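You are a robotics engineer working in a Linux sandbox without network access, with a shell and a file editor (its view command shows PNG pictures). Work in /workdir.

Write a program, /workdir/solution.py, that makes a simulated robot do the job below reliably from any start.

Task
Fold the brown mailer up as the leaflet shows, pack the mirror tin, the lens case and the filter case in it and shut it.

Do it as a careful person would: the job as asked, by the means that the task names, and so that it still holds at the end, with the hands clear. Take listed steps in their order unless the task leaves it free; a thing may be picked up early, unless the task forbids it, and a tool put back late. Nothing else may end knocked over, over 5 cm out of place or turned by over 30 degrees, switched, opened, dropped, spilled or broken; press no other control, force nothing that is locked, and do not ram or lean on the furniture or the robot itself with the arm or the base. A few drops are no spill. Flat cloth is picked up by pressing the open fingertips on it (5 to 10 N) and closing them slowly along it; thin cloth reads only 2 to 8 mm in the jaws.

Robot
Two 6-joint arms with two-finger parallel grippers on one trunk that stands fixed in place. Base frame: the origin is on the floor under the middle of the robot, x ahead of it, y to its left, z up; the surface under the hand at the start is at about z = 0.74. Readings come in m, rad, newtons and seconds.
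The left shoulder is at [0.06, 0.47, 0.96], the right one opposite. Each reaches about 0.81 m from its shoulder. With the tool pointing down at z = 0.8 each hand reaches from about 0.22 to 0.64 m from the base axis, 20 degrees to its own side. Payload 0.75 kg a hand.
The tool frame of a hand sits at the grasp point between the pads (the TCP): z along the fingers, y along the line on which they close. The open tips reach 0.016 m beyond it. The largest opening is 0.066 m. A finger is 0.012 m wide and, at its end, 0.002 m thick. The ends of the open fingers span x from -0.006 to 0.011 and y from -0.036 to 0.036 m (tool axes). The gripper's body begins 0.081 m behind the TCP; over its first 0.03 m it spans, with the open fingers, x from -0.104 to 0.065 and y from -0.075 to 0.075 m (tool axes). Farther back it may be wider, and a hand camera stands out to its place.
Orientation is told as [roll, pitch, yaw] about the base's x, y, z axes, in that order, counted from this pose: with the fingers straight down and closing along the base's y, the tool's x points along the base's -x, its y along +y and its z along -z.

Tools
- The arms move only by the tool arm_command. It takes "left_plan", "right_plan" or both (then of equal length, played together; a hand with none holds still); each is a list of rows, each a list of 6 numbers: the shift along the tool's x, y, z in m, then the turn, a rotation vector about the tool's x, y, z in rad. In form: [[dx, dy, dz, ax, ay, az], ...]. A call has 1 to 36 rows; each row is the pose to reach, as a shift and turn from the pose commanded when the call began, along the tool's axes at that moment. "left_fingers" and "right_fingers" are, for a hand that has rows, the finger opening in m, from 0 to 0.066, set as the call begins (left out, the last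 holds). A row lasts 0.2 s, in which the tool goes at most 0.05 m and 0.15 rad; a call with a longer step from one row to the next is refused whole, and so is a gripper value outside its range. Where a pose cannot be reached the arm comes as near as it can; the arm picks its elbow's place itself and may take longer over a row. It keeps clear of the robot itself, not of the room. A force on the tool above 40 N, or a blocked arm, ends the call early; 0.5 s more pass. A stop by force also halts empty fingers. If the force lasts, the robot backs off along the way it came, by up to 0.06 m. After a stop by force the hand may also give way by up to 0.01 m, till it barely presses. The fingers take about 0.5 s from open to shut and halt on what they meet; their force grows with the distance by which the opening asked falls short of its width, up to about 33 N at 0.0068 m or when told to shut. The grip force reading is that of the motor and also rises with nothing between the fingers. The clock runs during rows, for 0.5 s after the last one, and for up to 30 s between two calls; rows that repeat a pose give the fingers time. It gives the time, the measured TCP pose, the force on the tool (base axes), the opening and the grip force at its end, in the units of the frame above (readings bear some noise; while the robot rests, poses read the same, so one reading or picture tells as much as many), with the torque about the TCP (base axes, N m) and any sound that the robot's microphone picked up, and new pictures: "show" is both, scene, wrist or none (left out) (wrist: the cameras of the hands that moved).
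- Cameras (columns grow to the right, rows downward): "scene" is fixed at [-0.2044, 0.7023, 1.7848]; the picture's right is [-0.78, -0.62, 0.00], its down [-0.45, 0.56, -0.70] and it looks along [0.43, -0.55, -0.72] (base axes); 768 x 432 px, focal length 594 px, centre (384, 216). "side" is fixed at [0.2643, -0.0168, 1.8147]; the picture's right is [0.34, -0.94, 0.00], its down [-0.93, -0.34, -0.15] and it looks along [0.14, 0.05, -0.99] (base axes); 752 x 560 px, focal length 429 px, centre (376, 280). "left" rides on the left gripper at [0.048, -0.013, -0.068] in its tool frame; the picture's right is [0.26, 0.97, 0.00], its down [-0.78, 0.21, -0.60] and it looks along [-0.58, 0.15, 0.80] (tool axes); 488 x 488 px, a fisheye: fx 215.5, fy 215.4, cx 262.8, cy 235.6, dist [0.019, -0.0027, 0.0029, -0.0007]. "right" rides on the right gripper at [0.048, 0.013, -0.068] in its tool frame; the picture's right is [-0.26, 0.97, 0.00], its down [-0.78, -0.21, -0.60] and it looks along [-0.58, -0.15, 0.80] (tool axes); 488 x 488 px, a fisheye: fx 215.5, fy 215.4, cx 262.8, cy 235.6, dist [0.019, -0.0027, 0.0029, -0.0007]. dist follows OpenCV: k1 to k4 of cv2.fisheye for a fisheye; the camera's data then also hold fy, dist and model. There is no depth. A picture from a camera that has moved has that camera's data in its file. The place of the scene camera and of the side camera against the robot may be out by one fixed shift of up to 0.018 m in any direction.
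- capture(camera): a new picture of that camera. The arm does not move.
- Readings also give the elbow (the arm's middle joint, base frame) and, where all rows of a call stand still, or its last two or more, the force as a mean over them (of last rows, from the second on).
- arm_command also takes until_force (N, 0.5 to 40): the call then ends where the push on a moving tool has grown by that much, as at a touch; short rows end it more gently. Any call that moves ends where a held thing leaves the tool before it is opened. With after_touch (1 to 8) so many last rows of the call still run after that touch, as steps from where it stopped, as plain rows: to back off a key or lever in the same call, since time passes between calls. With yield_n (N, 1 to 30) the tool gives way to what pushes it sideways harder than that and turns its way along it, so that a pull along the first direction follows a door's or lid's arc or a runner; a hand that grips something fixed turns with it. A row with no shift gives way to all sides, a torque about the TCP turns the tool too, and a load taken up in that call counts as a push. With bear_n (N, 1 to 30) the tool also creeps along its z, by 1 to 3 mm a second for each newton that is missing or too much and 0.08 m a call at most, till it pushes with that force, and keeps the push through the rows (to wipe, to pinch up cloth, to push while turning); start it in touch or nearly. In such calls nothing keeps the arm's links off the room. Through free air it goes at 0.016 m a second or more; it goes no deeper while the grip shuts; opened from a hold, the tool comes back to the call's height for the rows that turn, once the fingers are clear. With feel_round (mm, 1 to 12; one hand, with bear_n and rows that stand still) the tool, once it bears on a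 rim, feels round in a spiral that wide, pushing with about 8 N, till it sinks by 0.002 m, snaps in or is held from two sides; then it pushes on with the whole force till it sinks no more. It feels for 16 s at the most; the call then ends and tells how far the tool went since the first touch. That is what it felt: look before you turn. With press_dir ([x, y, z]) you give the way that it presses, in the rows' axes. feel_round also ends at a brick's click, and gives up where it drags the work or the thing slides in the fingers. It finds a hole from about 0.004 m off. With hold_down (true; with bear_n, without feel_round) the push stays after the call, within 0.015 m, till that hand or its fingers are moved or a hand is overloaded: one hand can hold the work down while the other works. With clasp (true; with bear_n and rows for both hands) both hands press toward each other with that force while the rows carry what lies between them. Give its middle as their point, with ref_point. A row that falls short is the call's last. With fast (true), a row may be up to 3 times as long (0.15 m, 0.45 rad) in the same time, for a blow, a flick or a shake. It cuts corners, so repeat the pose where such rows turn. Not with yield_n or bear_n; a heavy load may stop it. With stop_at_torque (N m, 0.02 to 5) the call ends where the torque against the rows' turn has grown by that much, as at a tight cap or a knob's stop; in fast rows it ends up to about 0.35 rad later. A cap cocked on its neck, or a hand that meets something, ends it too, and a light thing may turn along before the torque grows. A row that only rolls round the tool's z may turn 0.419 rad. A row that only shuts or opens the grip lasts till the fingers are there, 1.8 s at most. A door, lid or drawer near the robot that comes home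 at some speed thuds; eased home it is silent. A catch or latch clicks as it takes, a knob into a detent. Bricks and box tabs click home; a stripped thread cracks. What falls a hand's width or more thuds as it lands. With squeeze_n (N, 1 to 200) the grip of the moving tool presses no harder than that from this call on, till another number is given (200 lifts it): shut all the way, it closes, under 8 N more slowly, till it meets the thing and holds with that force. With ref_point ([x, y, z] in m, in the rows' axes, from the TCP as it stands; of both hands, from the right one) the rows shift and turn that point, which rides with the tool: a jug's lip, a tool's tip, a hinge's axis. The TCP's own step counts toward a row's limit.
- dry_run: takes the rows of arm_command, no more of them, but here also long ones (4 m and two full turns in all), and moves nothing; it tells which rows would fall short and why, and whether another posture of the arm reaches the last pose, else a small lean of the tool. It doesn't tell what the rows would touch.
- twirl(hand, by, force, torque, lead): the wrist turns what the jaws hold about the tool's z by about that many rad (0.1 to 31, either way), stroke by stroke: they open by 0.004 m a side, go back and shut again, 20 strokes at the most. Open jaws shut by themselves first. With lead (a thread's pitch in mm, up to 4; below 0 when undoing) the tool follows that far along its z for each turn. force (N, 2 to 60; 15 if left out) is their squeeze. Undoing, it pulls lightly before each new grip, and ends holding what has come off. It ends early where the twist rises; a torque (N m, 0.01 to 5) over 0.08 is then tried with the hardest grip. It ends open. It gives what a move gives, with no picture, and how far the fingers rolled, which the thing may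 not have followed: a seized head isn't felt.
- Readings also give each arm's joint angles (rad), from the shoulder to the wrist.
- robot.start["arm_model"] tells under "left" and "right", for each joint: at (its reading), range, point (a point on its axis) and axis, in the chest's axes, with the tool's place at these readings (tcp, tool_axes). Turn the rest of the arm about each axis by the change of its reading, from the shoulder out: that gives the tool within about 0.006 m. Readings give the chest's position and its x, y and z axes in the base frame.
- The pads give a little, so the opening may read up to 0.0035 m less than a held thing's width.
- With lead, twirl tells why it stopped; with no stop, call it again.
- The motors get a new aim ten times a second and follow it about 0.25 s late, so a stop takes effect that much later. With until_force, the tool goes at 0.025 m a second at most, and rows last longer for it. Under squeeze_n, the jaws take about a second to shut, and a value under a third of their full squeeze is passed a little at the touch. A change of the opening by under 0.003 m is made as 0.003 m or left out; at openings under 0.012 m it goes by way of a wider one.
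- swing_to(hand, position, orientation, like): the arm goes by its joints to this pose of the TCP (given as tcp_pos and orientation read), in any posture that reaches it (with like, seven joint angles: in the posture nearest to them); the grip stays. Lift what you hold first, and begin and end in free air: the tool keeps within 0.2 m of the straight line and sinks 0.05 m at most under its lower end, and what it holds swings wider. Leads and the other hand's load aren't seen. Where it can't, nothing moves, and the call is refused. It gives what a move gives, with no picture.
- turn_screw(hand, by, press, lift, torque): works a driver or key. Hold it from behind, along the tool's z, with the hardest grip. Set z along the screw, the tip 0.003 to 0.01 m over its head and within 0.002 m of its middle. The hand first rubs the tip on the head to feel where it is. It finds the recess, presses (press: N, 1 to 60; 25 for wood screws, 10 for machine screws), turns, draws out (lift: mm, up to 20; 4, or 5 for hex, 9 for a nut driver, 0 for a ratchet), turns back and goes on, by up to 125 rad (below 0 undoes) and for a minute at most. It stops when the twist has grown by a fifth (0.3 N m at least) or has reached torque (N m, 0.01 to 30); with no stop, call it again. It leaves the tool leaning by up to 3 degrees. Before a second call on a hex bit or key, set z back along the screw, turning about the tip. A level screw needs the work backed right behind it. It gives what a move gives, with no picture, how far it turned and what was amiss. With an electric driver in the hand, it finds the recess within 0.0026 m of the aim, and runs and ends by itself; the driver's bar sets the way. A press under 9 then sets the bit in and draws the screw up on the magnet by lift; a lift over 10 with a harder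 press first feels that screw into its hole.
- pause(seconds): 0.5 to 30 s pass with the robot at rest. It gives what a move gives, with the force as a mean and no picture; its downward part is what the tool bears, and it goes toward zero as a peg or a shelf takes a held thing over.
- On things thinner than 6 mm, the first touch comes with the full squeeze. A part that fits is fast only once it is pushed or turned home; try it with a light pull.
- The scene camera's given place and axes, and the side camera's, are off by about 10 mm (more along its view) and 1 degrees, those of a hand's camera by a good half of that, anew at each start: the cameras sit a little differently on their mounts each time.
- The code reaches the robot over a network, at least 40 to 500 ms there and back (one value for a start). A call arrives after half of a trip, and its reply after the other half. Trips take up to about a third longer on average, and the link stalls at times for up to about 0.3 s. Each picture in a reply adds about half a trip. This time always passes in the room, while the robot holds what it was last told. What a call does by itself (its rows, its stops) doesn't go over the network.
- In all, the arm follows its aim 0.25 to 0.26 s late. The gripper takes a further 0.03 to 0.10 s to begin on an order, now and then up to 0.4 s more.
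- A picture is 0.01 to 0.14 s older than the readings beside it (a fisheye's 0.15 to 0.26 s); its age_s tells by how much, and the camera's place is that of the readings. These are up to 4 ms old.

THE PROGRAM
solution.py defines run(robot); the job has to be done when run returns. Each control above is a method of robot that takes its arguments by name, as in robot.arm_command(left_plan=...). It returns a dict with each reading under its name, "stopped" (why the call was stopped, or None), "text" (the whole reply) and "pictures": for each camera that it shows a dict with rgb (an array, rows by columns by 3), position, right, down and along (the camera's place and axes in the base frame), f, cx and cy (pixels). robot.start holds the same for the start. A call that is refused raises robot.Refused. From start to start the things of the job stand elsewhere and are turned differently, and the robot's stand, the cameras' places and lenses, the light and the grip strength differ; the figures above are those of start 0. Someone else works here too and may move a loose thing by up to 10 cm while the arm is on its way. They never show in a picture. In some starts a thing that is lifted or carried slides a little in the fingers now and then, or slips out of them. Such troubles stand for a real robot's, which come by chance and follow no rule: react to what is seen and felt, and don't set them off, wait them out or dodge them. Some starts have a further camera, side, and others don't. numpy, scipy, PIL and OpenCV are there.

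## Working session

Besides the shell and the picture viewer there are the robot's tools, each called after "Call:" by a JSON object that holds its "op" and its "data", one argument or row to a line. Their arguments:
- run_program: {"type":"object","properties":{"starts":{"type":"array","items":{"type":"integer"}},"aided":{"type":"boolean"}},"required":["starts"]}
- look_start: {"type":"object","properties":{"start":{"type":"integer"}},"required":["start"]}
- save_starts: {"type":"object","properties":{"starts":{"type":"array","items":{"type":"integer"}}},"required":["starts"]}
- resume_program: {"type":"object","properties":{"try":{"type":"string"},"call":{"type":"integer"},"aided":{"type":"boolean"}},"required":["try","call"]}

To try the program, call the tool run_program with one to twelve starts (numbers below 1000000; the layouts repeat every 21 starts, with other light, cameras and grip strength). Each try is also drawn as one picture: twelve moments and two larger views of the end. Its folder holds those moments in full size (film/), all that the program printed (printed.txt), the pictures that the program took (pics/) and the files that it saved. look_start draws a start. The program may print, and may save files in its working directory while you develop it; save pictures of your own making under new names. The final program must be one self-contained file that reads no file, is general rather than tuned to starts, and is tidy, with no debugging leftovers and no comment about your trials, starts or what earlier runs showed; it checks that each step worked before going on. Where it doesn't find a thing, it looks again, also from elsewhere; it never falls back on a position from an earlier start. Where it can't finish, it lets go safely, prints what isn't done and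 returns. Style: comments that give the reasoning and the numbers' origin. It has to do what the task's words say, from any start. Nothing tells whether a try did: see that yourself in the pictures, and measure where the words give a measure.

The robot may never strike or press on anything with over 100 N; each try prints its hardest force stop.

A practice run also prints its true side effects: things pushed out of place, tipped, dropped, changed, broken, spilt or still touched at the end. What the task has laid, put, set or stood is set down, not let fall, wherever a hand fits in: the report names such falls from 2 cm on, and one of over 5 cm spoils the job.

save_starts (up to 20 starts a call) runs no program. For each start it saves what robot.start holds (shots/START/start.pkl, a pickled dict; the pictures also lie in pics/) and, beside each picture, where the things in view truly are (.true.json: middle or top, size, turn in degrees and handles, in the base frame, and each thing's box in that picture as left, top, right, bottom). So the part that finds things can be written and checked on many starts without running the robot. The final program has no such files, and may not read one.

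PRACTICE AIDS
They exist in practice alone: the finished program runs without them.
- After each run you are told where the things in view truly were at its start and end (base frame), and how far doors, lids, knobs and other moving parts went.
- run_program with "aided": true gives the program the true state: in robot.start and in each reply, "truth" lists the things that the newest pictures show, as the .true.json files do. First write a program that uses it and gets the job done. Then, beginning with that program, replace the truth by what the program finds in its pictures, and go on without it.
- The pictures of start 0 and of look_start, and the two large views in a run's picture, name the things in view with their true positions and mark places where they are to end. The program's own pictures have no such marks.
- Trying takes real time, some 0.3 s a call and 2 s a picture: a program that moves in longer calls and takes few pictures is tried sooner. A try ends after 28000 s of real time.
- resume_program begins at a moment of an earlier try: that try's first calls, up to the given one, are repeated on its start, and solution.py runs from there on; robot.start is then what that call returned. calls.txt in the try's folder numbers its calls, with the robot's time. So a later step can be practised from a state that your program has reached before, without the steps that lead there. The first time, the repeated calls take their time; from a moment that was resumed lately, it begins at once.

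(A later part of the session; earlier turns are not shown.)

```bash
cd /workdir; cat src/a_head.py src/b_arm.py
```

```text
"""Folds a roll-end mailer from its flat blank, packs three things in it and shuts it.

The hands' cameras do all the seeing. The flat blank first serves as a calibration target for both arms; after that a
hinged model of the mailer is fitted to a pair of pictures before and after each step, which tells where the mailer is
and whether the step took. Lengths are in mm, forces in N and angles in degrees; only joint angles and rotation
vectors are in rad.
"""
import re
from contextlib import contextmanager, suppress
from functools import partial
from itertools import product

import cv2
import numpy as np
from scipy.optimize import least_squares
from scipy.spatial.transform import Rotation

A = np.array
HANDS = ('left', 'right')
OTHER = {'left': 'right', 'right': 'left'}
UP = A([0., 0., 1.])
TABLE = 740.        # height of the surface under the hands, from the robot's description


class Trouble(Exception):
    """A step cannot go on as planned."""


# ---------------------------------------------------------------------------------------------------------- geometry

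def cs(angle):
    return np.cos(np.radians(angle)), np.sin(np.radians(angle))


def wrap(angle):
    return (angle + 180) % 360 - 180


def heading(v):
    return np.degrees(np.arctan2(v[1], v[0]))


def rot_x(angle):
    c, s = cs(angle)
    return A([[1, 0, 0], [0, c, -s], [0, s, c]])


def rot_y(angle):
    c, s = cs(angle)
    return A([[c, 0, s], [0, 1, 0], [-s, 0, c]])


def rot_z(angle):
    c, s = cs(angle)
    return A([[c, -s, 0], [s, c, 0], [0, 0, 1]])


def rot(vector):
    return cv2.Rodrigues(A(vector, float))[0]


def rot_vector(R):
    return Rotation.from_matrix(R).as_rotvec()


def unit(v):
    return v / np.linalg.norm(v, axis=-1, keepdims=True)


# -------------------------------------------------------------------------------------------------------------- arms

# Shoulders, links and joint ranges as the robot's arm model gives them. The two arms are mirror images.
SHOULDER = {'left': A([60., 470., 960.]), 'right': A([60., -470., 960.])}
MIRROR = {'left': -1., 'right': 1.}
UPPER_ARM, UPPER_ARM_BEND, FOREARM, WRIST_TO_TCP = 305.85, 11.218, 300., 200.
JOINT_LOW = A([-3.054, -1.815, .035, -3.054, -1.83, -3.054])
JOINT_HIGH = A([3.054, 1.2217, 3.1067, 3.054, 2.199, 3.054])
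FLANGE = A([[0., 0, 1], [0, 1, 0], [-1, 0, 0]])
DOWN = np.diag([-1., 1., -1.])      # the tool's axes at roll = pitch = yaw = 0
OPEN = 66.
STIFFNESS = A([160., 250, 250, 100, 150, 100]) * 1000       # N mm of torque for each rad that a joint lags


def chain(hand, q):
    """The TCP's place, the tool's axes, and a point on and the direction of each joint's axis."""
    m, d, shoulder = MIRROR[hand], np.degrees(q), SHOULDER[hand]
    waist = rot_z(m * d[0])
    elbow = shoulder + waist @ rot_y(d[1] + UPPER_ARM_BEND) @ [0, 0, UPPER_ARM]
    forearm = waist @ rot_y(d[1] + d[2] - 90)
    wrist = elbow + forearm[:, 0] * FOREARM
    rolled = forearm @ rot_x(m * d[3])
    flange = rolled @ rot_y(d[4]) @ rot_x(m * d[5])
    return (wrist + flange[:, 0] * WRIST_TO_TCP, flange @ FLANGE, A([shoulder, shoulder, elbow, wrist, wrist, wrist]),
            A([m * UP, waist[:, 1], waist[:, 1], m * forearm[:, 0], rolled[:, 1], m * flange[:, 0]]))


def forward(hand, q):
    return chain(hand, q)[:2]


def jacobian(hand, q, back=0.):
    """How each joint moves the point that lies so far behind the TCP."""
    p, R, points, axes = chain(hand, q)
    return np.cross(axes, p - back * R[:, 2] - points).T


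def inverse(hand, p, R):
    """Joint angles with the elbow up and the wrist bent down, or None out of reach."""
    m, d = MIRROR[hand], p - R[:, 2] * WRIST_TO_TCP - SHOULDER[hand]
    span = np.linalg.norm(d)
    if span > UPPER_ARM + FOREARM:
        return None
    rise = np.arctan2(d[2], np.hypot(d[0], d[1]))
    at_shoulder = np.arccos((UPPER_ARM ** 2 + span ** 2 - FOREARM ** 2) / (2 * UPPER_ARM * span))
    at_wrist = np.arccos((FOREARM ** 2 + span ** 2 - UPPER_ARM ** 2) / (2 * FOREARM * span))
    lean, pitch = np.pi / 2 - rise - at_shoulder - np.radians(UPPER_ARM_BEND), at_wrist - rise
    M = (rot_z(heading(d)) @ rot_y(np.degrees(pitch))).T @ R @ FLANGE.T
    return A([m * np.radians(heading(d)), lean, pitch - lean + np.pi / 2, m * np.arctan2(M[1, 0], -M[2, 0]),
              np.arccos(np.clip(M[0, 0], -1, 1)), m * np.arctan2(M[0, 1], M[0, 2])])


def feasible(hand, poses):
    """All within reach, with room to the joints' ends and away from the straight wrist and the straight elbow."""
    angles = [inverse(hand, *pose[:2]) for pose in poses]
    return all(q is not None and q[4] > .28 and q[2] > .35 and np.all((q > JOINT_LOW + .1) & (q < JOINT_HIGH - .1))
               for q in angles)


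class Arm:
    """What is known about one arm."""

    def __init__(self, hand):
        self.hand = hand
        self.offsets = np.zeros(6)      # true joint angles less their readings
        self.mount = np.zeros(6)        # the camera's shift and turn from its told place on the hand
        self.droop = np.zeros(6)        # the part of each joint's lag that is learnt in free air
        self.command = None             # the pose last commanded, from which the next rows count
        self.goal = None                # the true pose last aimed at
        self.push = np.zeros(3)         # the force last asked of the fingertips
        self.sure = False               # whether the commanded pose is known exactly

    def slack(self, q):
        """Middle and half width of each joint's lag. Both grow with the joint's lever on the hand's weight."""
        lever = jacobian(self.hand, q, back=130)[2] / 1000
        middle = A([0, 0, .33, 0, 0, 0]) - A([0, 3., 0, 6.5, 5.3, 0]) * lever
        return self.droop + np.radians(middle), np.radians([.17, .3 + 1.8 * abs(lever[1]), .45, .25, .27, .25])


class Rig:
    """Moves the true fingertips along waypoints (place, axes[, push]).

    The joints are soft and have friction, so each commanded joint leads by its slack in the way that it is going,
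    and by the give that makes the wanted push.
    """

    def __init__(self, robot):
        self.robot, self.last = robot, robot.start
        self.arms = {hand: Arm(hand) for hand in HANDS}
        self.clicks = 0
        self.effort = 1.        # scales all pushes

    def call(self, name, **arguments):
        try:
            self.last = getattr(self.robot, name)(**arguments)
        except self.robot.Refused as refusal:
            raise Trouble(f'the robot refused a move ({refusal})')
        self.clicks += bool(re.search(r'heard:.*click', self.last['text']))
        return self.last

    def joints(self, hand):
        return np.delete(A(self.last[hand + '_joint angles']), 2)       # the third reading is no joint

    def pose(self, hand):
        return forward(hand, self.joints(hand) + self.arms[hand].offsets)

    def opening(self, hand):
        return self.last[hand + '_grip_width'] * 1000

    def take_over(self, hand):
        """Makes the next move start from where the hand has got to."""
        self.arms[hand].goal, self.arms[hand].push = self.pose(hand), np.zeros(3)

    def swing(self, hand, pose):
        """Goes to a pose by the robot's own planner; from there on the commanded pose is known exactly."""
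        arm = self.arms[hand]
        q = inverse(hand, *pose[:2]) - arm.offsets
        p, R = forward(hand, q)
        self.call('swing_to', hand=hand, position=(p / 1000).tolist(), like=np.insert(q, 2, 0).tolist(),
                  orientation=Rotation.from_matrix(R @ DOWN).as_euler('xyz').tolist())
        arm.command, arm.goal, arm.push, arm.sure = (p, R), pose[:2], np.zeros(3), True

    def legs(self, hand, waypoints, step, turn, travel):
        """For each waypoint, the true joint angles as a function of 0..1, and the number of rows that it needs."""
        def solve(p, R):
            q = inverse(hand, p, R)
            if q is None:
                raise Trouble(f'a pose is out of the {hand} reach')
            return q

        def leg(p0, R0, p1, R1):
            q0, q1, turning = solve(p0, R0), solve(p1, R1), rot_vector(R0.T @ R1)

            def wrist_by_joints(u):
                q = q0 + (q1 - q0) * u
                for _ in range(4):
                    q[:3] += np.linalg.solve(jacobian(hand, q)[:, :3], p0 + (p1 - p0) * u - forward(hand, q)[0])
                return q

            return wrist_by_joints if travel else lambda u: solve(p0 + (p1 - p0) * u, R0 @ rot(turning * u))

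        poses = [self.arms[hand].goal] + [w[:2] for w in waypoints]
        out = []
        for a, b in zip(poses, poses[1:]):
            path = leg(*a, *b)
            shift, angle = np.sum(strides([forward(hand, path(u)) for u in np.linspace(0, 1, 5)]), 0)
            out.append((path, max(1, int(np.ceil(max(shift / step, np.degrees(angle) / turn) - 1e-6)))))
        return out

    def commands(self, hand, waypoints, legs, counts):
        """The joint angles to command, row by row, beginning with the present command."""
        arm, q = self.arms[hand], self.joints(hand)
        rows = [inverse(hand, *arm.command)]
        middle, half = arm.slack(q)
        way = np.clip((rows[0] + middle - q) / half, -1, 1)
        for waypoint, (path, _), count in zip(waypoints, legs, counts):
            before, arm.push = arm.push, waypoint[2] if len(waypoint) > 2 else np.zeros(3)
            for u in np.arange(1, count + 1) / count:
                aim_q = path(u) - arm.offsets
                way = np.clip(way + (aim_q - q) / np.radians(.06), -1, 1)       # turns over within the readings' step
                q = aim_q
                middle, half = arm.slack(q)
                give = jacobian(hand, q).T @ (before + (arm.push - before) * u) * self.effort / STIFFNESS
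                rows.append(q - middle + half * way + give)
        arm.goal = waypoints[-1][:2]
        return rows, way

    def move(self, plans, fingers=None, step=20., turn=7., hold=0, travel=False, **options):
        """plans: a waypoint or a list of them for each hand. step and turn bound a row of 0.2 s; hold adds rows at rest.

        travel goes through free air at nearly the top speed, and turns the wrist by its joints, so that they neither
        pass their ends nor straighten.
        """
        plans = {hand: plan if isinstance(plan, list) else [plan] for hand, plan in plans.items()}
        if travel:
            step, turn = 45., 8.
        legs = {hand: self.legs(hand, plan, step, turn, travel) for hand, plan in plans.items()}
        counts = np.max([[count for _, count in legs[hand]] for hand in plans], 0)
        angles, ways, rows = {}, {}, {hand: [] for hand in plans}
        for hand in plans:
            angles[hand], ways[hand] = self.commands(hand, plans[hand], legs[hand], counts)
        steps = np.max([strides([forward(hand, q) for q in angles[hand]]) for hand in plans], 0)
        for i, (shift, angle) in enumerate(steps):
            parts = max(1, int(np.ceil(max(shift / 47, angle / .142))))     # a row may have 50 mm and 0.15 rad
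            for hand in plans:
                a, b = angles[hand][i:i + 2]
                rows[hand] += [forward(hand, a + (b - a) * (k + 1) / parts) for k in range(parts)]
        for hand, width in (fingers or {}).items():
            options[hand + '_fingers'] = float(width) / 1000
        self.play({hand: poses + poses[-1:] * hold for hand, poses in rows.items()}, options)
        if travel:
            for hand in plans:
                arm = self.arms[hand]
                error = self.joints(hand) + arm.offsets - inverse(hand, *arm.goal)
                arm.droop += .35 * np.clip(error, -.01, .01) * (abs(ways[hand]) > .99)

    def play(self, rows, options):
        """Sends the poses in calls of 36 rows at most."""
        while any(rows.values()):
            total = len(next(iter(rows.values())))
            count = min(36, total)
            arguments = {key: value for key, value in options.items() if key != 'show' or count == total}
            for hand, poses in rows.items():
                p0, R0 = self.arms[hand].command
                arguments[hand + '_plan'] = [np.r_[R0.T @ (p - p0) / 1000, rot_vector(R0.T @ R)].tolist()
                                             for p, R in poses[:count]]
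            reply = self.call('arm_command', **arguments)
            stopped = reply['stopped'] or ('a row fell short' if 'out of reach' in reply['text'] else None)
            if not stopped:
                for hand, poses in rows.items():
                    self.arms[hand].command, rows[hand] = poses[count - 1], poses[count:]
                continue
            # After a stop the rows of both arms count from where they stand, less most of their sag.
            rows = {hand: rows.get(hand, [arm.command] * total) for hand, arm in self.arms.items()}
            for hand, arm in self.arms.items():
                q = self.joints(hand)
                arm.command, arm.sure = forward(hand, q - .7 * arm.slack(q)[0]), False
            if 'held thing' not in stopped:
                self.effort *= .9 if 'force' in stopped else 1
                raise Trouble('a hand met too much force' if 'force' in stopped else 'a hand did not get to its place')
            # Card that brushes past both pads counts as a lost load too. So the move goes on; its step checks later.
            row = re.search(r'row (\d+)', stopped)
            for hand, arm in self.arms.items():
                rest = rows[hand][min(int(row.group(1)) if row else count, count) - 1:]
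                (p0, R0), (p1, R1) = arm.command, rest[0]
                rows[hand] = [(p0 + (p1 - p0) * u, R0 @ rot(rot_vector(R0.T @ R1) * u)) for u in (1 / 3, 2 / 3)] + rest

    def let_go(self, first):
        """Each hand opens, and leaves along its fingers and then toward its own side, as far as it gets."""
        for hand in first, OTHER[first]:
            self.take_over(hand)
            here = self.arms[hand].goal
            p, R = backed(here, 65)
            with suppress(Trouble):
                self.move({hand: here}, {hand: OPEN}, hold=3, squeeze_n=200)
                self.move({hand: [(p, R), (p + [0, -70 * MIRROR[hand], 30], R)]}, step=15)
            self.take_over(hand)


def strides(poses):
    """Shift and turn from each pose to the next."""
    return A([(np.linalg.norm(b[0] - a[0]), np.linalg.norm(rot_vector(a[1].T @ b[1])))
              for a, b in zip(poses, poses[1:])])


def aim(azimuth, elevation, roll=0.):
    """Tool axes with the wrist toward that azimuth and so high over the table. At roll 0 the fisheye is beneath."""
    (ca, sa), (ce, se) = cs(azimuth), cs(elevation)
    x, z = A([se * ca, se * sa, -ce]), -A([ce * ca, ce * sa, se])
    return np.column_stack([x, np.cross(z, x), z]) @ rot_z(roll)


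class Side:
    """One hand in a frame on the table: x toward that hand's own side, y toward the lid, z up from the table.

    The mailer is symmetric, so one set of waypoints serves both hands.
    """

    def __init__(self, rig, hand, place):
        self.rig, self.hand = rig, hand
        self.anchor(place)

    def anchor(self, place):
        self.origin = A([place['x'], place['y'], TABLE])
        self.axes = rot_z(place['yaw']) @ np.diag([MIRROR[self.hand], 1, 1])

    def tip(self, p, R, off=0., push=(0., 0., 0.)):
        """The waypoint that puts a fingertip's middle at p; off is how far that tip lies along the tool's y."""
        tcp = A(p, float) - R @ [3.6, off, 16]
        return self.origin + self.axes @ tcp, self.axes @ R @ np.diag([1, MIRROR[self.hand], 1]), self.axes @ push

    def where(self, off=0.):
        p, R = self.rig.pose(self.hand)
        return self.axes.T @ (p + R @ [3.6, off * MIRROR[self.hand], 16] - self.origin)

    def go(self, plan, fingers=None, **options):
        self.rig.move({self.hand: plan}, None if fingers is None else {self.hand: fingers}, **options)


def backed(waypoint, back, up=0.):
    """The same pose drawn back along the fingers, and lifted."""
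    return waypoint[0] - waypoint[1][:, 2] * back + UP * up, waypoint[1]
```

```bash
cd /workdir; cat src/c_model.py src/d_view.py src/e_fit.py
```

```text
# -------------------------------------------------------------------------------------------------------- the mailer

# Sizes measured on pictures of the flat blank. Its frame: the middle of the base, x to the right, y toward the lid.
CARD = 3.
HALF_LENGTH, HALF_WIDTH = 93.4, 51.5        # of the base, to its creases
WALL, OUTER, TOP, INNER = 57.7, 57.9, 7.1, 54.6     # front and back wall; the three strips of a rolled side wall
LID, TUCK, WING = 99.9, 50.6, 48.4
EAR_CREASE, WING_CREASE = 90., 82.2


def both_halves(half):
    return half + [(-x, y) for x, y in reversed(half)]


def make_panels():
    """name: (parent, a point on its crease, the way across that crease, outline), parents first."""
    ear = [(90, 54.5), (135, 54.5), (136.8, 57), (136.8, 91.3), (111, 104.5), (90, 109.2)]
    panels = {
        'base': (None, (0, 0), (0, 0), both_halves([(93.4, -51.5), (93.4, 51.5)])),
        'front': ('base', (0, -51.5), (0, -1), both_halves([(90, -109.2), (90, -51.5)])),
        'back': ('base', (0, 51.5), (0, 1), both_halves([(90, 51.5), (90, 109.2)])),
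        'lid': ('back', (0, 109.2), (0, 1), both_halves([(82.2, 109.2), (82.2, 209.1)])),
        'tuck': ('lid', (0, 209.1), (0, 1),
                 both_halves([(77, 209.1), (77, 240), (74.4, 249.7), (67.5, 256.6), (58, 259.7)]))}
    for hand in HANDS:
        m = MIRROR[hand]
        for name, parent, crease, outline in (
                ('front ear', 'front', 90, [(x, -y) for x, y in reversed(ear)]),
                ('back ear', 'back', 90, ear),
                ('wing', 'lid', 82.2, [(82.2, 110.5), (95, 114), (110, 126), (123.3, 142.5), (130.2, 160),
                                       (130.6, 170), (130, 184.3), (82.2, 201.8)]),
                ('outer', 'base', 93.4, [(93.4, -52.4), (151.3, -52.4), (151.3, 52.4), (93.4, 52.4)]),
                ('top', hand + ' outer', 151.3, [(151.3, -48.4), (158.4, -48.4), (158.4, 48.4), (151.3, 48.4)]),
                ('inner', hand + ' top', 158.4, [(158.4, -48.4), (213, -45.2), (213, 45.2), (158.4, 48.4)])):
            panels[f'{hand} {name}'] = parent, (m * crease, 0), (m, 0), [(m * x, y) for x, y in outline][::int(m)]
    return panels


PANELS = make_panels()
HINGES, PLACE = list(PANELS)[1:], ('x', 'y', 'yaw')


def flat_mailer(x, y, yaw):
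    """A mailer's state: its place on the table and the angle of each crease."""
    return dict({name: 0. for name in HINGES}, x=x, y=y, yaw=yaw)


# The angles at which a side wall's three strips come to rest: half way up, sprung open after rolling, and locked.
STRIPS = 'outer', 'top', 'inner'
HALF_UP, SPRUNG, LOCKED = (41, 10, 8), (50, 32, 72), (90, 90, 90, 90, 90)


def side_wall(hand, angles):
    """A locked wall holds its two ears square as well."""
    return {f'{hand} {name}': angle for name, angle in zip((*STRIPS, 'front ear', 'back ear'), angles)}


def on_table(place, point):
    return A([place['x'], place['y']]) + rot_z(place['yaw'])[:2, :2] @ point


def in_frame(place, points):
    return (points - [place['x'], place['y']]) @ rot_z(place['yaw'])[:2, :2]


def placed(state):
    """For each panel the turn and the shift that take its points (z = 0 in mid card) to the base frame."""
    frames = {'base': (rot_z(state['yaw']), A([state['x'], state['y'], TABLE + CARD / 2]))}
    for name in HINGES:
        parent, crease, across, _ = PANELS[name]
        R, point = rot(A([across[1], -across[0], 0]) * np.radians(state[name])), A([*crease, 0.])
        R0, t0 = frames[parent]
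        frames[name] = R0 @ R, R0 @ (point - R @ point) + t0
    return A([R for R, _ in frames.values()]), A([t for _, t in frames.values()])


def make_slabs(step=4.):
    """Each panel as the half spaces that bound it, and points along the rims of both its faces."""
    planes, rims = [], []
    for index, (_, _, _, outline) in enumerate(PANELS.values()):
        corners = A(outline, float)
        bounds = [(0, 0, 1, CARD / 2), (0, 0, -1, CARD / 2)]
        for a, b in zip(corners, np.roll(corners, -1, 0)):
            length, along = np.linalg.norm(b - a), unit(b - a)
            out = A([along[1], -along[0]])
            bounds.append((*out, 0, out @ a))
            count = max(1, int((length - 3) / step))
            for x, y in a + np.outer(1.5 + (np.arange(count) + .5) / count * (length - 3), along):
                if (abs(x) < 12 and y < -100) or (abs(x) > 210 and abs(y) < 11):
                    continue        # the thumb notch and the locking tabs are left out
                rims += [(index, x, y, z, *along, 0, *out, 0) for z in (CARD / 2, -CARD / 2)]
        planes.append(bounds + bounds[:1] * (12 - len(bounds)))
    rims = A(rims)
    return A(planes), rims[:, 0].astype(int), rims[:, 1:4], rims[:, 4:7], rims[:, 7:10]


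PLANES, RIM_PANEL, RIM_POINT, RIM_ALONG, RIM_OUT = make_slabs()


def cast(frames, eye, rays):
    """How far along each ray it first meets the card; infinite if it does not."""
    normals = np.einsum('pij,pkj->pki', frames[0], PLANES[..., :3])
    room = PLANES[..., 3] - np.einsum('pki,pi->pk', normals, eye - frames[1])
    rate = normals @ rays.T + 1e-12
    reach = room[..., None] / rate
    enter, leave = np.where(rate < 0, reach, 0).max(1), np.where(rate > 0, reach, np.inf).min(1)
    return np.where(enter < leave, enter, np.inf).min(0)


def make_loop(outline, count=24):
    """An outline with points between its corners, so that it can follow a lens's bend."""
    corners, steps = A(outline + outline[:1], float), np.arange(count) * len(outline) / count
    return np.column_stack([np.interp(steps, np.arange(len(corners)), values) for values in corners.T] + [0 * steps])


LOOPS = A([make_loop(outline) for _, _, _, outline in PANELS.values()])


def footprint(state, to_pixel, shape):
    """The mailer's panels filled in a picture."""
    R, t = placed(state)
    mask = np.zeros(shape, np.uint8)
    for loop in np.round(to_pixel(LOOPS @ R.transpose(0, 2, 1) + t[:, None]) * 16).astype(np.int32):
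        cv2.fillPoly(mask, [loop], 1, shift=4)
    return mask
# ------------------------------------------------------------------------------------------------------------ seeing

class View:
    """A picture of a hand's camera, with its colours counted from the table's so that the light's cast drops out.

    warm is log(red / blue), rosy is log(red / green), light is the log of the brightness.
    """

    def __init__(self, arm, reply):
        self.arm, self.lens = arm, reply['pictures'][arm.hand]
        self.q = np.delete(A(reply[arm.hand + '_joint angles']), 2)
        self.opening = reply[arm.hand + '_grip_width'] * 1000
        p, R = forward(arm.hand, self.q)
        u, _, v = np.linalg.svd(np.column_stack([self.lens[key] for key in ('right', 'down', 'along')]))
        self.told_mount = R.T @ (A(self.lens['position']) * 1000 - p), R.T @ u @ v
        self.locate()
        self.rgb = cv2.GaussianBlur(self.lens['rgb'].astype(np.float32), (0, 0), .7)
        log = np.log(self.rgb + 8)
        maps = np.dstack([log[..., 0] - log[..., 2], log[..., 0] - log[..., 1], log.mean(2)])
        spots = sample(maps, self.project(grid((280, 560), (-450, 450), 10, TABLE))).reshape(-1, 3)
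        spots = spots[spots[:, 2] > np.percentile(spots[:, 2], 95) - .7]
        bare = spots[abs(spots[:, 0] - np.percentile(spots[:, 0], 25)) < .1]     # card is warmer, and the lesser part
        self.maps = maps - np.median(bare, 0).astype(np.float32)

    def mount(self, change):
        return self.told_mount[0] + change[:3], rot(change[3:]) @ self.told_mount[1]

    def seat(self, offsets, change):
        (p, R), (t, M) = forward(self.arm.hand, self.q + offsets), self.mount(change)
        return p + R @ t, R @ M

    def locate(self):
        self.pose = self.seat(self.arm.offsets, self.arm.mount)

    def bend(self, angle):
        """The fisheye's radius, in focal lengths, for an angle off its axis. The polynomial holds to the corners only."""
        return angle * np.polyval([*self.lens['dist'][::-1], 1], np.minimum(angle, 1.6) ** 2)

    def project(self, points, pose=None):
        p, R = pose or self.pose
        local = (points - p) @ R
        radius = np.hypot(local[..., 0], local[..., 1]) + 1e-9
        scale = self.bend(np.arctan2(radius, local[..., 2])) / radius
        return local[..., :2] * scale[..., None] * [self.lens['f'], self.lens['fy']] + [self.lens['cx'], self.lens['cy']]


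def grid(x_range, y_range, step, z):
    x, y = np.meshgrid(np.arange(*x_range, step), np.arange(*y_range, step), indexing='ij')
    return np.dstack([x, y, np.full(x.shape, z)]).astype(float)


def sample(image, pixels):
    """The image at these pixels; outside it, a value that reads as black."""
    pixels = np.clip(pixels, -9, 9999).astype(np.float32)
    return cv2.remap(image, pixels[..., 0], pixels[..., 1], cv2.INTER_LINEAR, borderValue=(0, 0, -9))


DARK = -.95         # the black fingers and arms are darker than this against the table
WARM = .165         # halfway between the table in the card's glow and the brightest card


def find_edges(view, pixels, normals, reach, contrast):
    """The best edge along each normal, as its pixel and its strength. contrast rates the maps inside and outside."""
    steps = np.arange(-reach - 1.5, reach + 1.51, .5)
    profile = sample(view.maps, pixels[:, None] + steps[:, None] * normals[:, None])
    steps = steps[3:-3]
    strength = contrast(profile[:, :-6], profile[:, 6:]) * np.exp(-.5 * (steps / (1.5 * reach)) ** 2)
    k, i = np.clip(strength.argmax(1), 1, len(steps) - 2), np.arange(len(pixels))
    before, best, after = strength[i, k - 1], strength[i, k], strength[i, k + 1]
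    offset = steps[k] + .5 * np.clip(.5 * (before - after) / (before - 2 * best + after - 1e-9), -1, 1)
    return pixels + offset[:, None] * normals, best


def image_normals(view, pose, points, along, out):
    pixels = view.project(points, pose)
    tangent = view.project(points + .1 * along, pose) - pixels
    normals = unit(tangent[:, ::-1] * [1, -1] + 1e-12)
    return pixels, normals * np.sign(((view.project(points + .1 * out, pose) - pixels) * normals).sum(1))[:, None]


def track(match, spread, reaches):
    """Fits changes of known spread to edges that are searched anew over ever shorter reaches (px).

    match(x, reach) returns the function that gives the distances to the edges found. Gives the changes, their
    information matrix and the last distances.
    """
    x, steps = np.zeros(len(spread)), np.diag(spread) / 1000
    for reach in reaches:
        distances, scale = match(x, reach), max(.6, reach / 4)
        for _ in range(3):
            r = distances(x)
            J = np.column_stack([distances(x + step) - r for step in steps]) / np.diag(steps)
            weights = .25 / (scale ** 2 + r ** 2)       # neighbouring points err alike, so four count as one
            information = J.T @ (J * weights[:, None]) + np.diag(spread ** -2.)
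            x = x - np.linalg.solve(information, J.T @ (weights * r) + x / spread ** 2)
    return x, information, distances(x)


def rim_points(frames, which):
    return np.einsum('nij,nj->ni', frames[0][RIM_PANEL[which]], RIM_POINT[which]) + frames[1][RIM_PANEL[which]]


def outline(view, pose, frames):
    """The rim points at which the mailer ends against the background: their numbers, pixels and outward normals."""
    R, points = frames[0][RIM_PANEL], rim_points(frames, slice(None))
    rays = points - pose[0]
    out, face = np.einsum('nij,nj->ni', R, RIM_OUT), R[:, :, 2] * np.sign(RIM_POINT[:, 2:])
    which = np.flatnonzero((rays * out).sum(1) * (rays * face).sum(1) < 0)
    along = np.einsum('nij,nj->ni', R[which], RIM_ALONG[which])
    rays, aside = unit(rays[which]), unit(np.cross(rays[which], along))
    aside *= np.sign((aside * (out + face)[which]).sum(1))[:, None]
    free = np.ones(len(which), bool)
    for gap in (.02, .003):         # rad: about 4 px and 1 px
        free[free] = np.isinf(cast(frames, pose[0], (rays + gap * aside)[free]))
    return which[free], *image_normals(view, pose, points[which[free]], along[free], aside[free])


def card_contrast(inside, outside):
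    lit = (outside[..., 2] > DARK) & (inside[..., 2] > DARK - .4) & (inside[..., 0] > WARM / 2)
    return np.where(lit, inside[..., 0] - outside[..., 0], 0)


def fit_mailer(views, state, loose, slop, reaches):
    """Fits the entries of the state named in loose (name: spread) and each camera's pose (slop: mm, degrees).

    Gives the state, the cameras' poses and the share of the outline that lies on edges.
    """
    def unpack(x):
        poses = [(view.pose[0] + c[:3], rot(c[3:]) @ view.pose[1])
                 for view, c in zip(views, x[len(loose):].reshape(-1, 6))]
        return dict(state, **{name: state[name] + change for name, change in zip(loose, x)}), poses

    def match(x, reach):
        now, poses = unpack(x)
        frames, found = placed(now), []
        seen.clear()
        for view, pose in zip(views, poses):
            which, pixels, normals = outline(view, pose, frames)
            edges, strength = find_edges(view, pixels, normals, reach, card_contrast)
            good = strength > .1
            found.append((which[good], edges[good], normals[good]))
            seen.append(np.sum(sample(view.maps, (pixels + 2 * normals)[None])[..., 2] > DARK))

        def distances(x):
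            now, poses = unpack(x)
            frames = placed(now)
            return np.concatenate([((view.project(rim_points(frames, which), pose) - edges) * normals).sum(1)
                                   for view, pose, (which, edges, normals) in zip(views, poses, found)])
        return distances

    seen = []
    spread = A([*loose.values()] + ([slop[0]] * 3 + [np.radians(slop[1])] * 3) * len(views), float)
    x, _, distances = track(match, spread, reaches)
    return *unpack(x), np.sum(abs(distances) < 1.2) / max(sum(seen), 60)


def follow_mailer(views, before, changes, far=False):
    """The mailer after a step that was to make these changes, and the share of its outline that lies on edges.

    First its silhouette is moved till it covers the most card, then its outline is fitted. far searches the table.
    """
    expected, loose = dict(before, **changes), {'front', 'back', 'lid', 'tuck'} | set(changes) & set(HINGES)
    cards = []
    for view in views:
        warm, _, light = np.moveaxis(view.maps, -1, 0)
        # What is dark and not warm may be a finger in front of the card, so it counts for nothing.
        cards.append(np.clip((warm - WARM) / .05, -1. * (light > DARK + .35), 1) * (light > 2 * DARK))

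    def merit(state):
        """In pixels. A crease leaves its expected angle only for more than the model's faults could gain."""
        doubt = sum(min(abs(state[name] - expected[name]), 40) * 3 if name in loose else 200 * (state[name] != expected[name])
                    for name in HINGES)
        return sum(card[footprint(state, view.project, card.shape) > 0].sum() for view, card in zip(views, cards)) - doubt

    def moved(state, **shifts):
        return dict(state, **{name: state[name] + shift for name, shift in shifts.items()})

    def climb(state, steps, names):
        best = merit(state)
        for step in steps:
            last = None
            while best != last:
                last = best
                for name, sign in product(names, (1, -1)):
                    trial = moved(state, **{name: sign * step / (2 if name == 'yaw' else 1)})
                    best, state = max((best, state), (merit(trial), trial), key=lambda pair: pair[0])
        return state

    def settle(state):
        for options in [[side_wall(hand, angles) for angles in (HALF_UP, SPRUNG, LOCKED)] for hand in HANDS] + [
                [{name: angle} for angle in range(-20, 101, 12)] for name in HINGES]:
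            state = max([state] + [dict(state, **option) for option in options], key=merit)
        # An outer wall stands only if the inner one is hooked over the ears.
        held = {name: angle for hand in HANDS if state[hand + ' outer'] > 75 for name, angle in side_wall(hand, LOCKED).items()}
        spreads = {name: 5 if name in loose or state[name] != expected[name] else 1 for name in HINGES if name not in held}
        state = climb(dict(state, **held), (6, 2), [*PLACE, *(name for name in spreads if spreads[name] > 1)])
        state, _, share = fit_mailer(views, state, dict(spreads, x=6, y=6, yaw=3), (1.5, .4), (8, 5, 3, 3))
        return state, share

    guesses = [expected, before]
    if far:
        shifts = product(range(-120, 121, 40), range(-160, 161, 40), range(-60, 61, 20))
        guesses = sorted((moved(guess, x=x, y=y, yaw=yaw) for (x, y, yaw), guess in product(shifts, guesses)), key=merit)[-8:]
    guesses = sorted((climb(guess, (24, 10, 4), PLACE) for guess in guesses), key=merit)
    return max(map(settle, guesses[-3 if far else -1:]), key=lambda found: found[1])


def finger_edges(opening):
    """Points on the fingers' straight edges (tool axes), the edges' directions, and the way out of the finger."""
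    points, along, out = [], [], []
    for side in (-1, 1):
        # The tip's end, the pad's far edge and the back's near edge, with y counted from the pad's tip.
        for a, b, stops in (((8.5, -.2, 16), (-1.2, -.2, 16), np.linspace(.25, .75, 6)),
                            ((-1.2, -.2, 16), (-17.2, 4.1, -30), np.linspace(.06, 1, 14)),
                            ((15.9, 17, -20), (8.5, 1.8, 16), np.linspace(.2, .92, 12))):
            a, b = ((A(end) + [0, opening / 2, 0]) * [1, side, 1] for end in (a, b))
            for u in stops:
                points.append(a + (b - a) * u)
                along.append(unit(b - a))
                out.append(side)
    return A(points), A(along), A(out)


def fit_mount(views):
    """Where the camera truly sits on its hand, from the fingers' outlines: the change and its information matrix."""
    points, along, side = finger_edges(OPEN)

    def match(x, reach):
        found = []
        for view in views:
            pixels = view.project(points, view.mount(x))
            tangent = view.project(points + .1 * along, view.mount(x)) - pixels
            normals = unit(tangent[:, ::-1] * [-1, 1]) * side[:, None]
            edges, strength = find_edges(view, pixels, normals, reach, lambda inside, outside: np.where(
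                inside[..., 2] < DARK / 2, np.exp(outside[..., 2]) - np.exp(inside[..., 2]), 0))
            found.append((edges, normals * (strength > .2)[:, None] / np.sqrt(len(views))))
        return lambda x: np.concatenate([((view.project(points, view.mount(x)) - edges) * normals).sum(1)
                                         for view, (edges, normals) in zip(views, found)])

    return track(match, A([5.] * 3 + [.007] * 3), (35, 30, 20, 12, 8, 5, 3, 3))[:2]


def calibrate(arms, mounts, sightings, places):
    """Finds the joints' offsets, the cameras' mounts and the blank's places that explain all sightings together.

    A sighting is (view, number of the blank's place, the camera's pose in the blank's frame). Gives the places and
    each sighting's miss in mm.
    """
    def misses(x):
        out = []
        for view, number, (p_seen, R_seen) in sightings:
            own, (px, py, yaw) = x[12 * HANDS.index(view.arm.hand):][:12], x[24 + 3 * number:][:3]
            p, R = view.seat(own[:6], own[6:])
            R_blank = R @ R_seen.T
            out.append(np.r_[p - R_blank @ p_seen - [px, py, TABLE], rot_vector(R_blank @ rot_z(-yaw)) * 250])
        return A(out)

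    def residuals(x):
        # The offsets' spread is the told 2 to 6 degrees of the hand, most of which lies in the light wrist.
        priors = [np.r_[own[:6] / A([.015, .015, .015, .04, .04, .04]),
                        np.linalg.cholesky(mounts[hand][1]).T @ (own[6:] - mounts[hand][0])]
                  for hand, own in zip(HANDS, x[:24].reshape(2, 12))]
        return np.concatenate([misses(x).ravel(), *priors, (x[24:] - np.ravel(places)) / 100])

    start = np.concatenate([np.r_[arms[hand].offsets, arms[hand].mount] for hand in HANDS] + [np.ravel(places)])
    x = least_squares(residuals, start, x_scale='jac', loss='soft_l1', f_scale=2).x
    for hand, own in zip(HANDS, x[:24].reshape(2, 12)):
        arms[hand].offsets, arms[hand].mount = own[:6], own[6:]
    return x[24:].reshape(-1, 3), np.linalg.norm(misses(x), axis=1)


class Plan:
    """The table from above, put together from views."""
    X, Y = (60, 820), (-620, 720)

    def __init__(self, views, step, height, dark=DARK):
        self.step, self.points = step, grid(self.X, self.Y, step, TABLE + height)
        self.layers = A([sample(view.maps, view.project(self.points)) for view in views])
        # The view that spends most pixels on a cell counts by far the most. Those by a finger are of no sure colour.
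        self.weights = A([cv2.erode(np.float32(layer[..., 2] > dark), np.ones((3, 3))) for layer in self.layers])
        for view, weights in zip(views, self.weights):
            rays = view.pose[0] - self.points
            weights *= (1e5 * rays[..., 2] / np.linalg.norm(rays, axis=-1) ** 3) ** 2

    def mean(self, feature):
        """A feature of the colours, over the views that see each cell; 0 where none does."""
        total = sum(feature(*np.moveaxis(layer, -1, 0)) * weights for layer, weights in zip(self.layers, self.weights))
        return np.float32(total / (self.weights.sum(0) + 1e-12))

    def cell(self, points):
        """Column and row."""
        return (points[..., 1::-1] - [self.Y[0], self.X[0]]) / self.step

    def best(self, scores):
        """The best of {turn: map of scores}, as x, y, turn, score."""
        turn = max(scores, key=lambda turn: scores[turn].max())
        i = np.unravel_index(scores[turn].argmax(), scores[turn].shape)
        return *self.points[i][:2], turn, scores[turn][i]


def find_blank(views):
    """The flat blank at any place and turn, or None."""
    plan = Plan(views, 5, CARD)
    card = plan.mean(lambda warm, rosy, light: np.clip((warm - WARM) / .05, -1, 1))
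    scores = {}
    for yaw in range(-180, 180, 4):
        shape = footprint(flat_mailer(0, 0, yaw), lambda p: p[..., 1::-1] / plan.step + 56, (113, 113))
        scores[yaw] = cv2.filter2D(card, -1, shape / shape.sum(), borderType=cv2.BORDER_CONSTANT)
    x, y, yaw, score = plan.best(scores)
    return flat_mailer(x, y, yaw) if score > .45 else None


# Length, width, whether round, the height at which its colour shows, and that colour as a number from 0 to 1.
# The cases are coloured all over; the tin's bright side mirrors the table, so only its grey top stands out.
THINGS = {
    'lens case': (46, 46, False, 8, lambda warm, rosy, light: np.clip((-warm - .35) / .4, 0, 1)),
    'filter case': (58, 40, False, 8, lambda warm, rosy, light: np.clip((rosy - .3) / .3, 0, 1)),
    'mirror tin': (50, 50, True, 16, lambda warm, rosy, light: np.clip(-warm / .14, 0, 1) * (abs(rosy) < .25))}
THING_HEIGHT = 16.


def find_thing(name, views, allowed, packed=False):
    """x, y and the direction of the thing's length, or None. allowed tells at which points it may lie."""
    length, width, disc, height, colour = THINGS[name]
    plan = Plan(views, 2, height + CARD * packed, DARK - 1.5 * packed)      # it is dark between the walls
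    plan.layers[..., 0] -= WARM * packed        # and the ground is card there
    own, foreign = plan.mean(colour), 1 - plan.mean(lambda *c: 1 - colour(*c))
    cases = plan.mean(lambda *c: THINGS['lens case'][4](*c) + THINGS['filter case'][4](*c))
    # Its colour has to end at its edge. A case has a white label, and the tin is not to be taken for that.
    u, v = np.moveaxis(grid((-50, 51), (-50, 51), plan.step, 0)[..., :2], -1, 0)
    scores, allowed = {}, allowed(plan.points[..., :2])
    for turn in [0] if disc else range(0, 90 if length == width else 180, 3):
        c, s = cs(turn)
        edge = np.hypot(u, v) - length / 2 if disc else np.maximum(abs(u * c + v * s) - length / 2,
                                                                   abs(v * c - u * s) - width / 2)
        body = np.clip(.5 - edge / 2, 0, 1) * (edge > (-99 if disc else -7))
        ring, label = np.clip(.5 + edge / 2, 0, 1) * (edge < 12), 1. * (edge < (0 if disc else -14))
        scores[turn] = (cv2.filter2D(own, -1, body / body.sum()) - cv2.filter2D(foreign, -1, ring / ring.sum())
                        - cv2.filter2D(cases, -1, label / label.sum()) * (4 if disc else .5)) * allowed
    x, y, turn, score = plan.best(scores)
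    return A([x, y, turn]) if score > .25 else None
```

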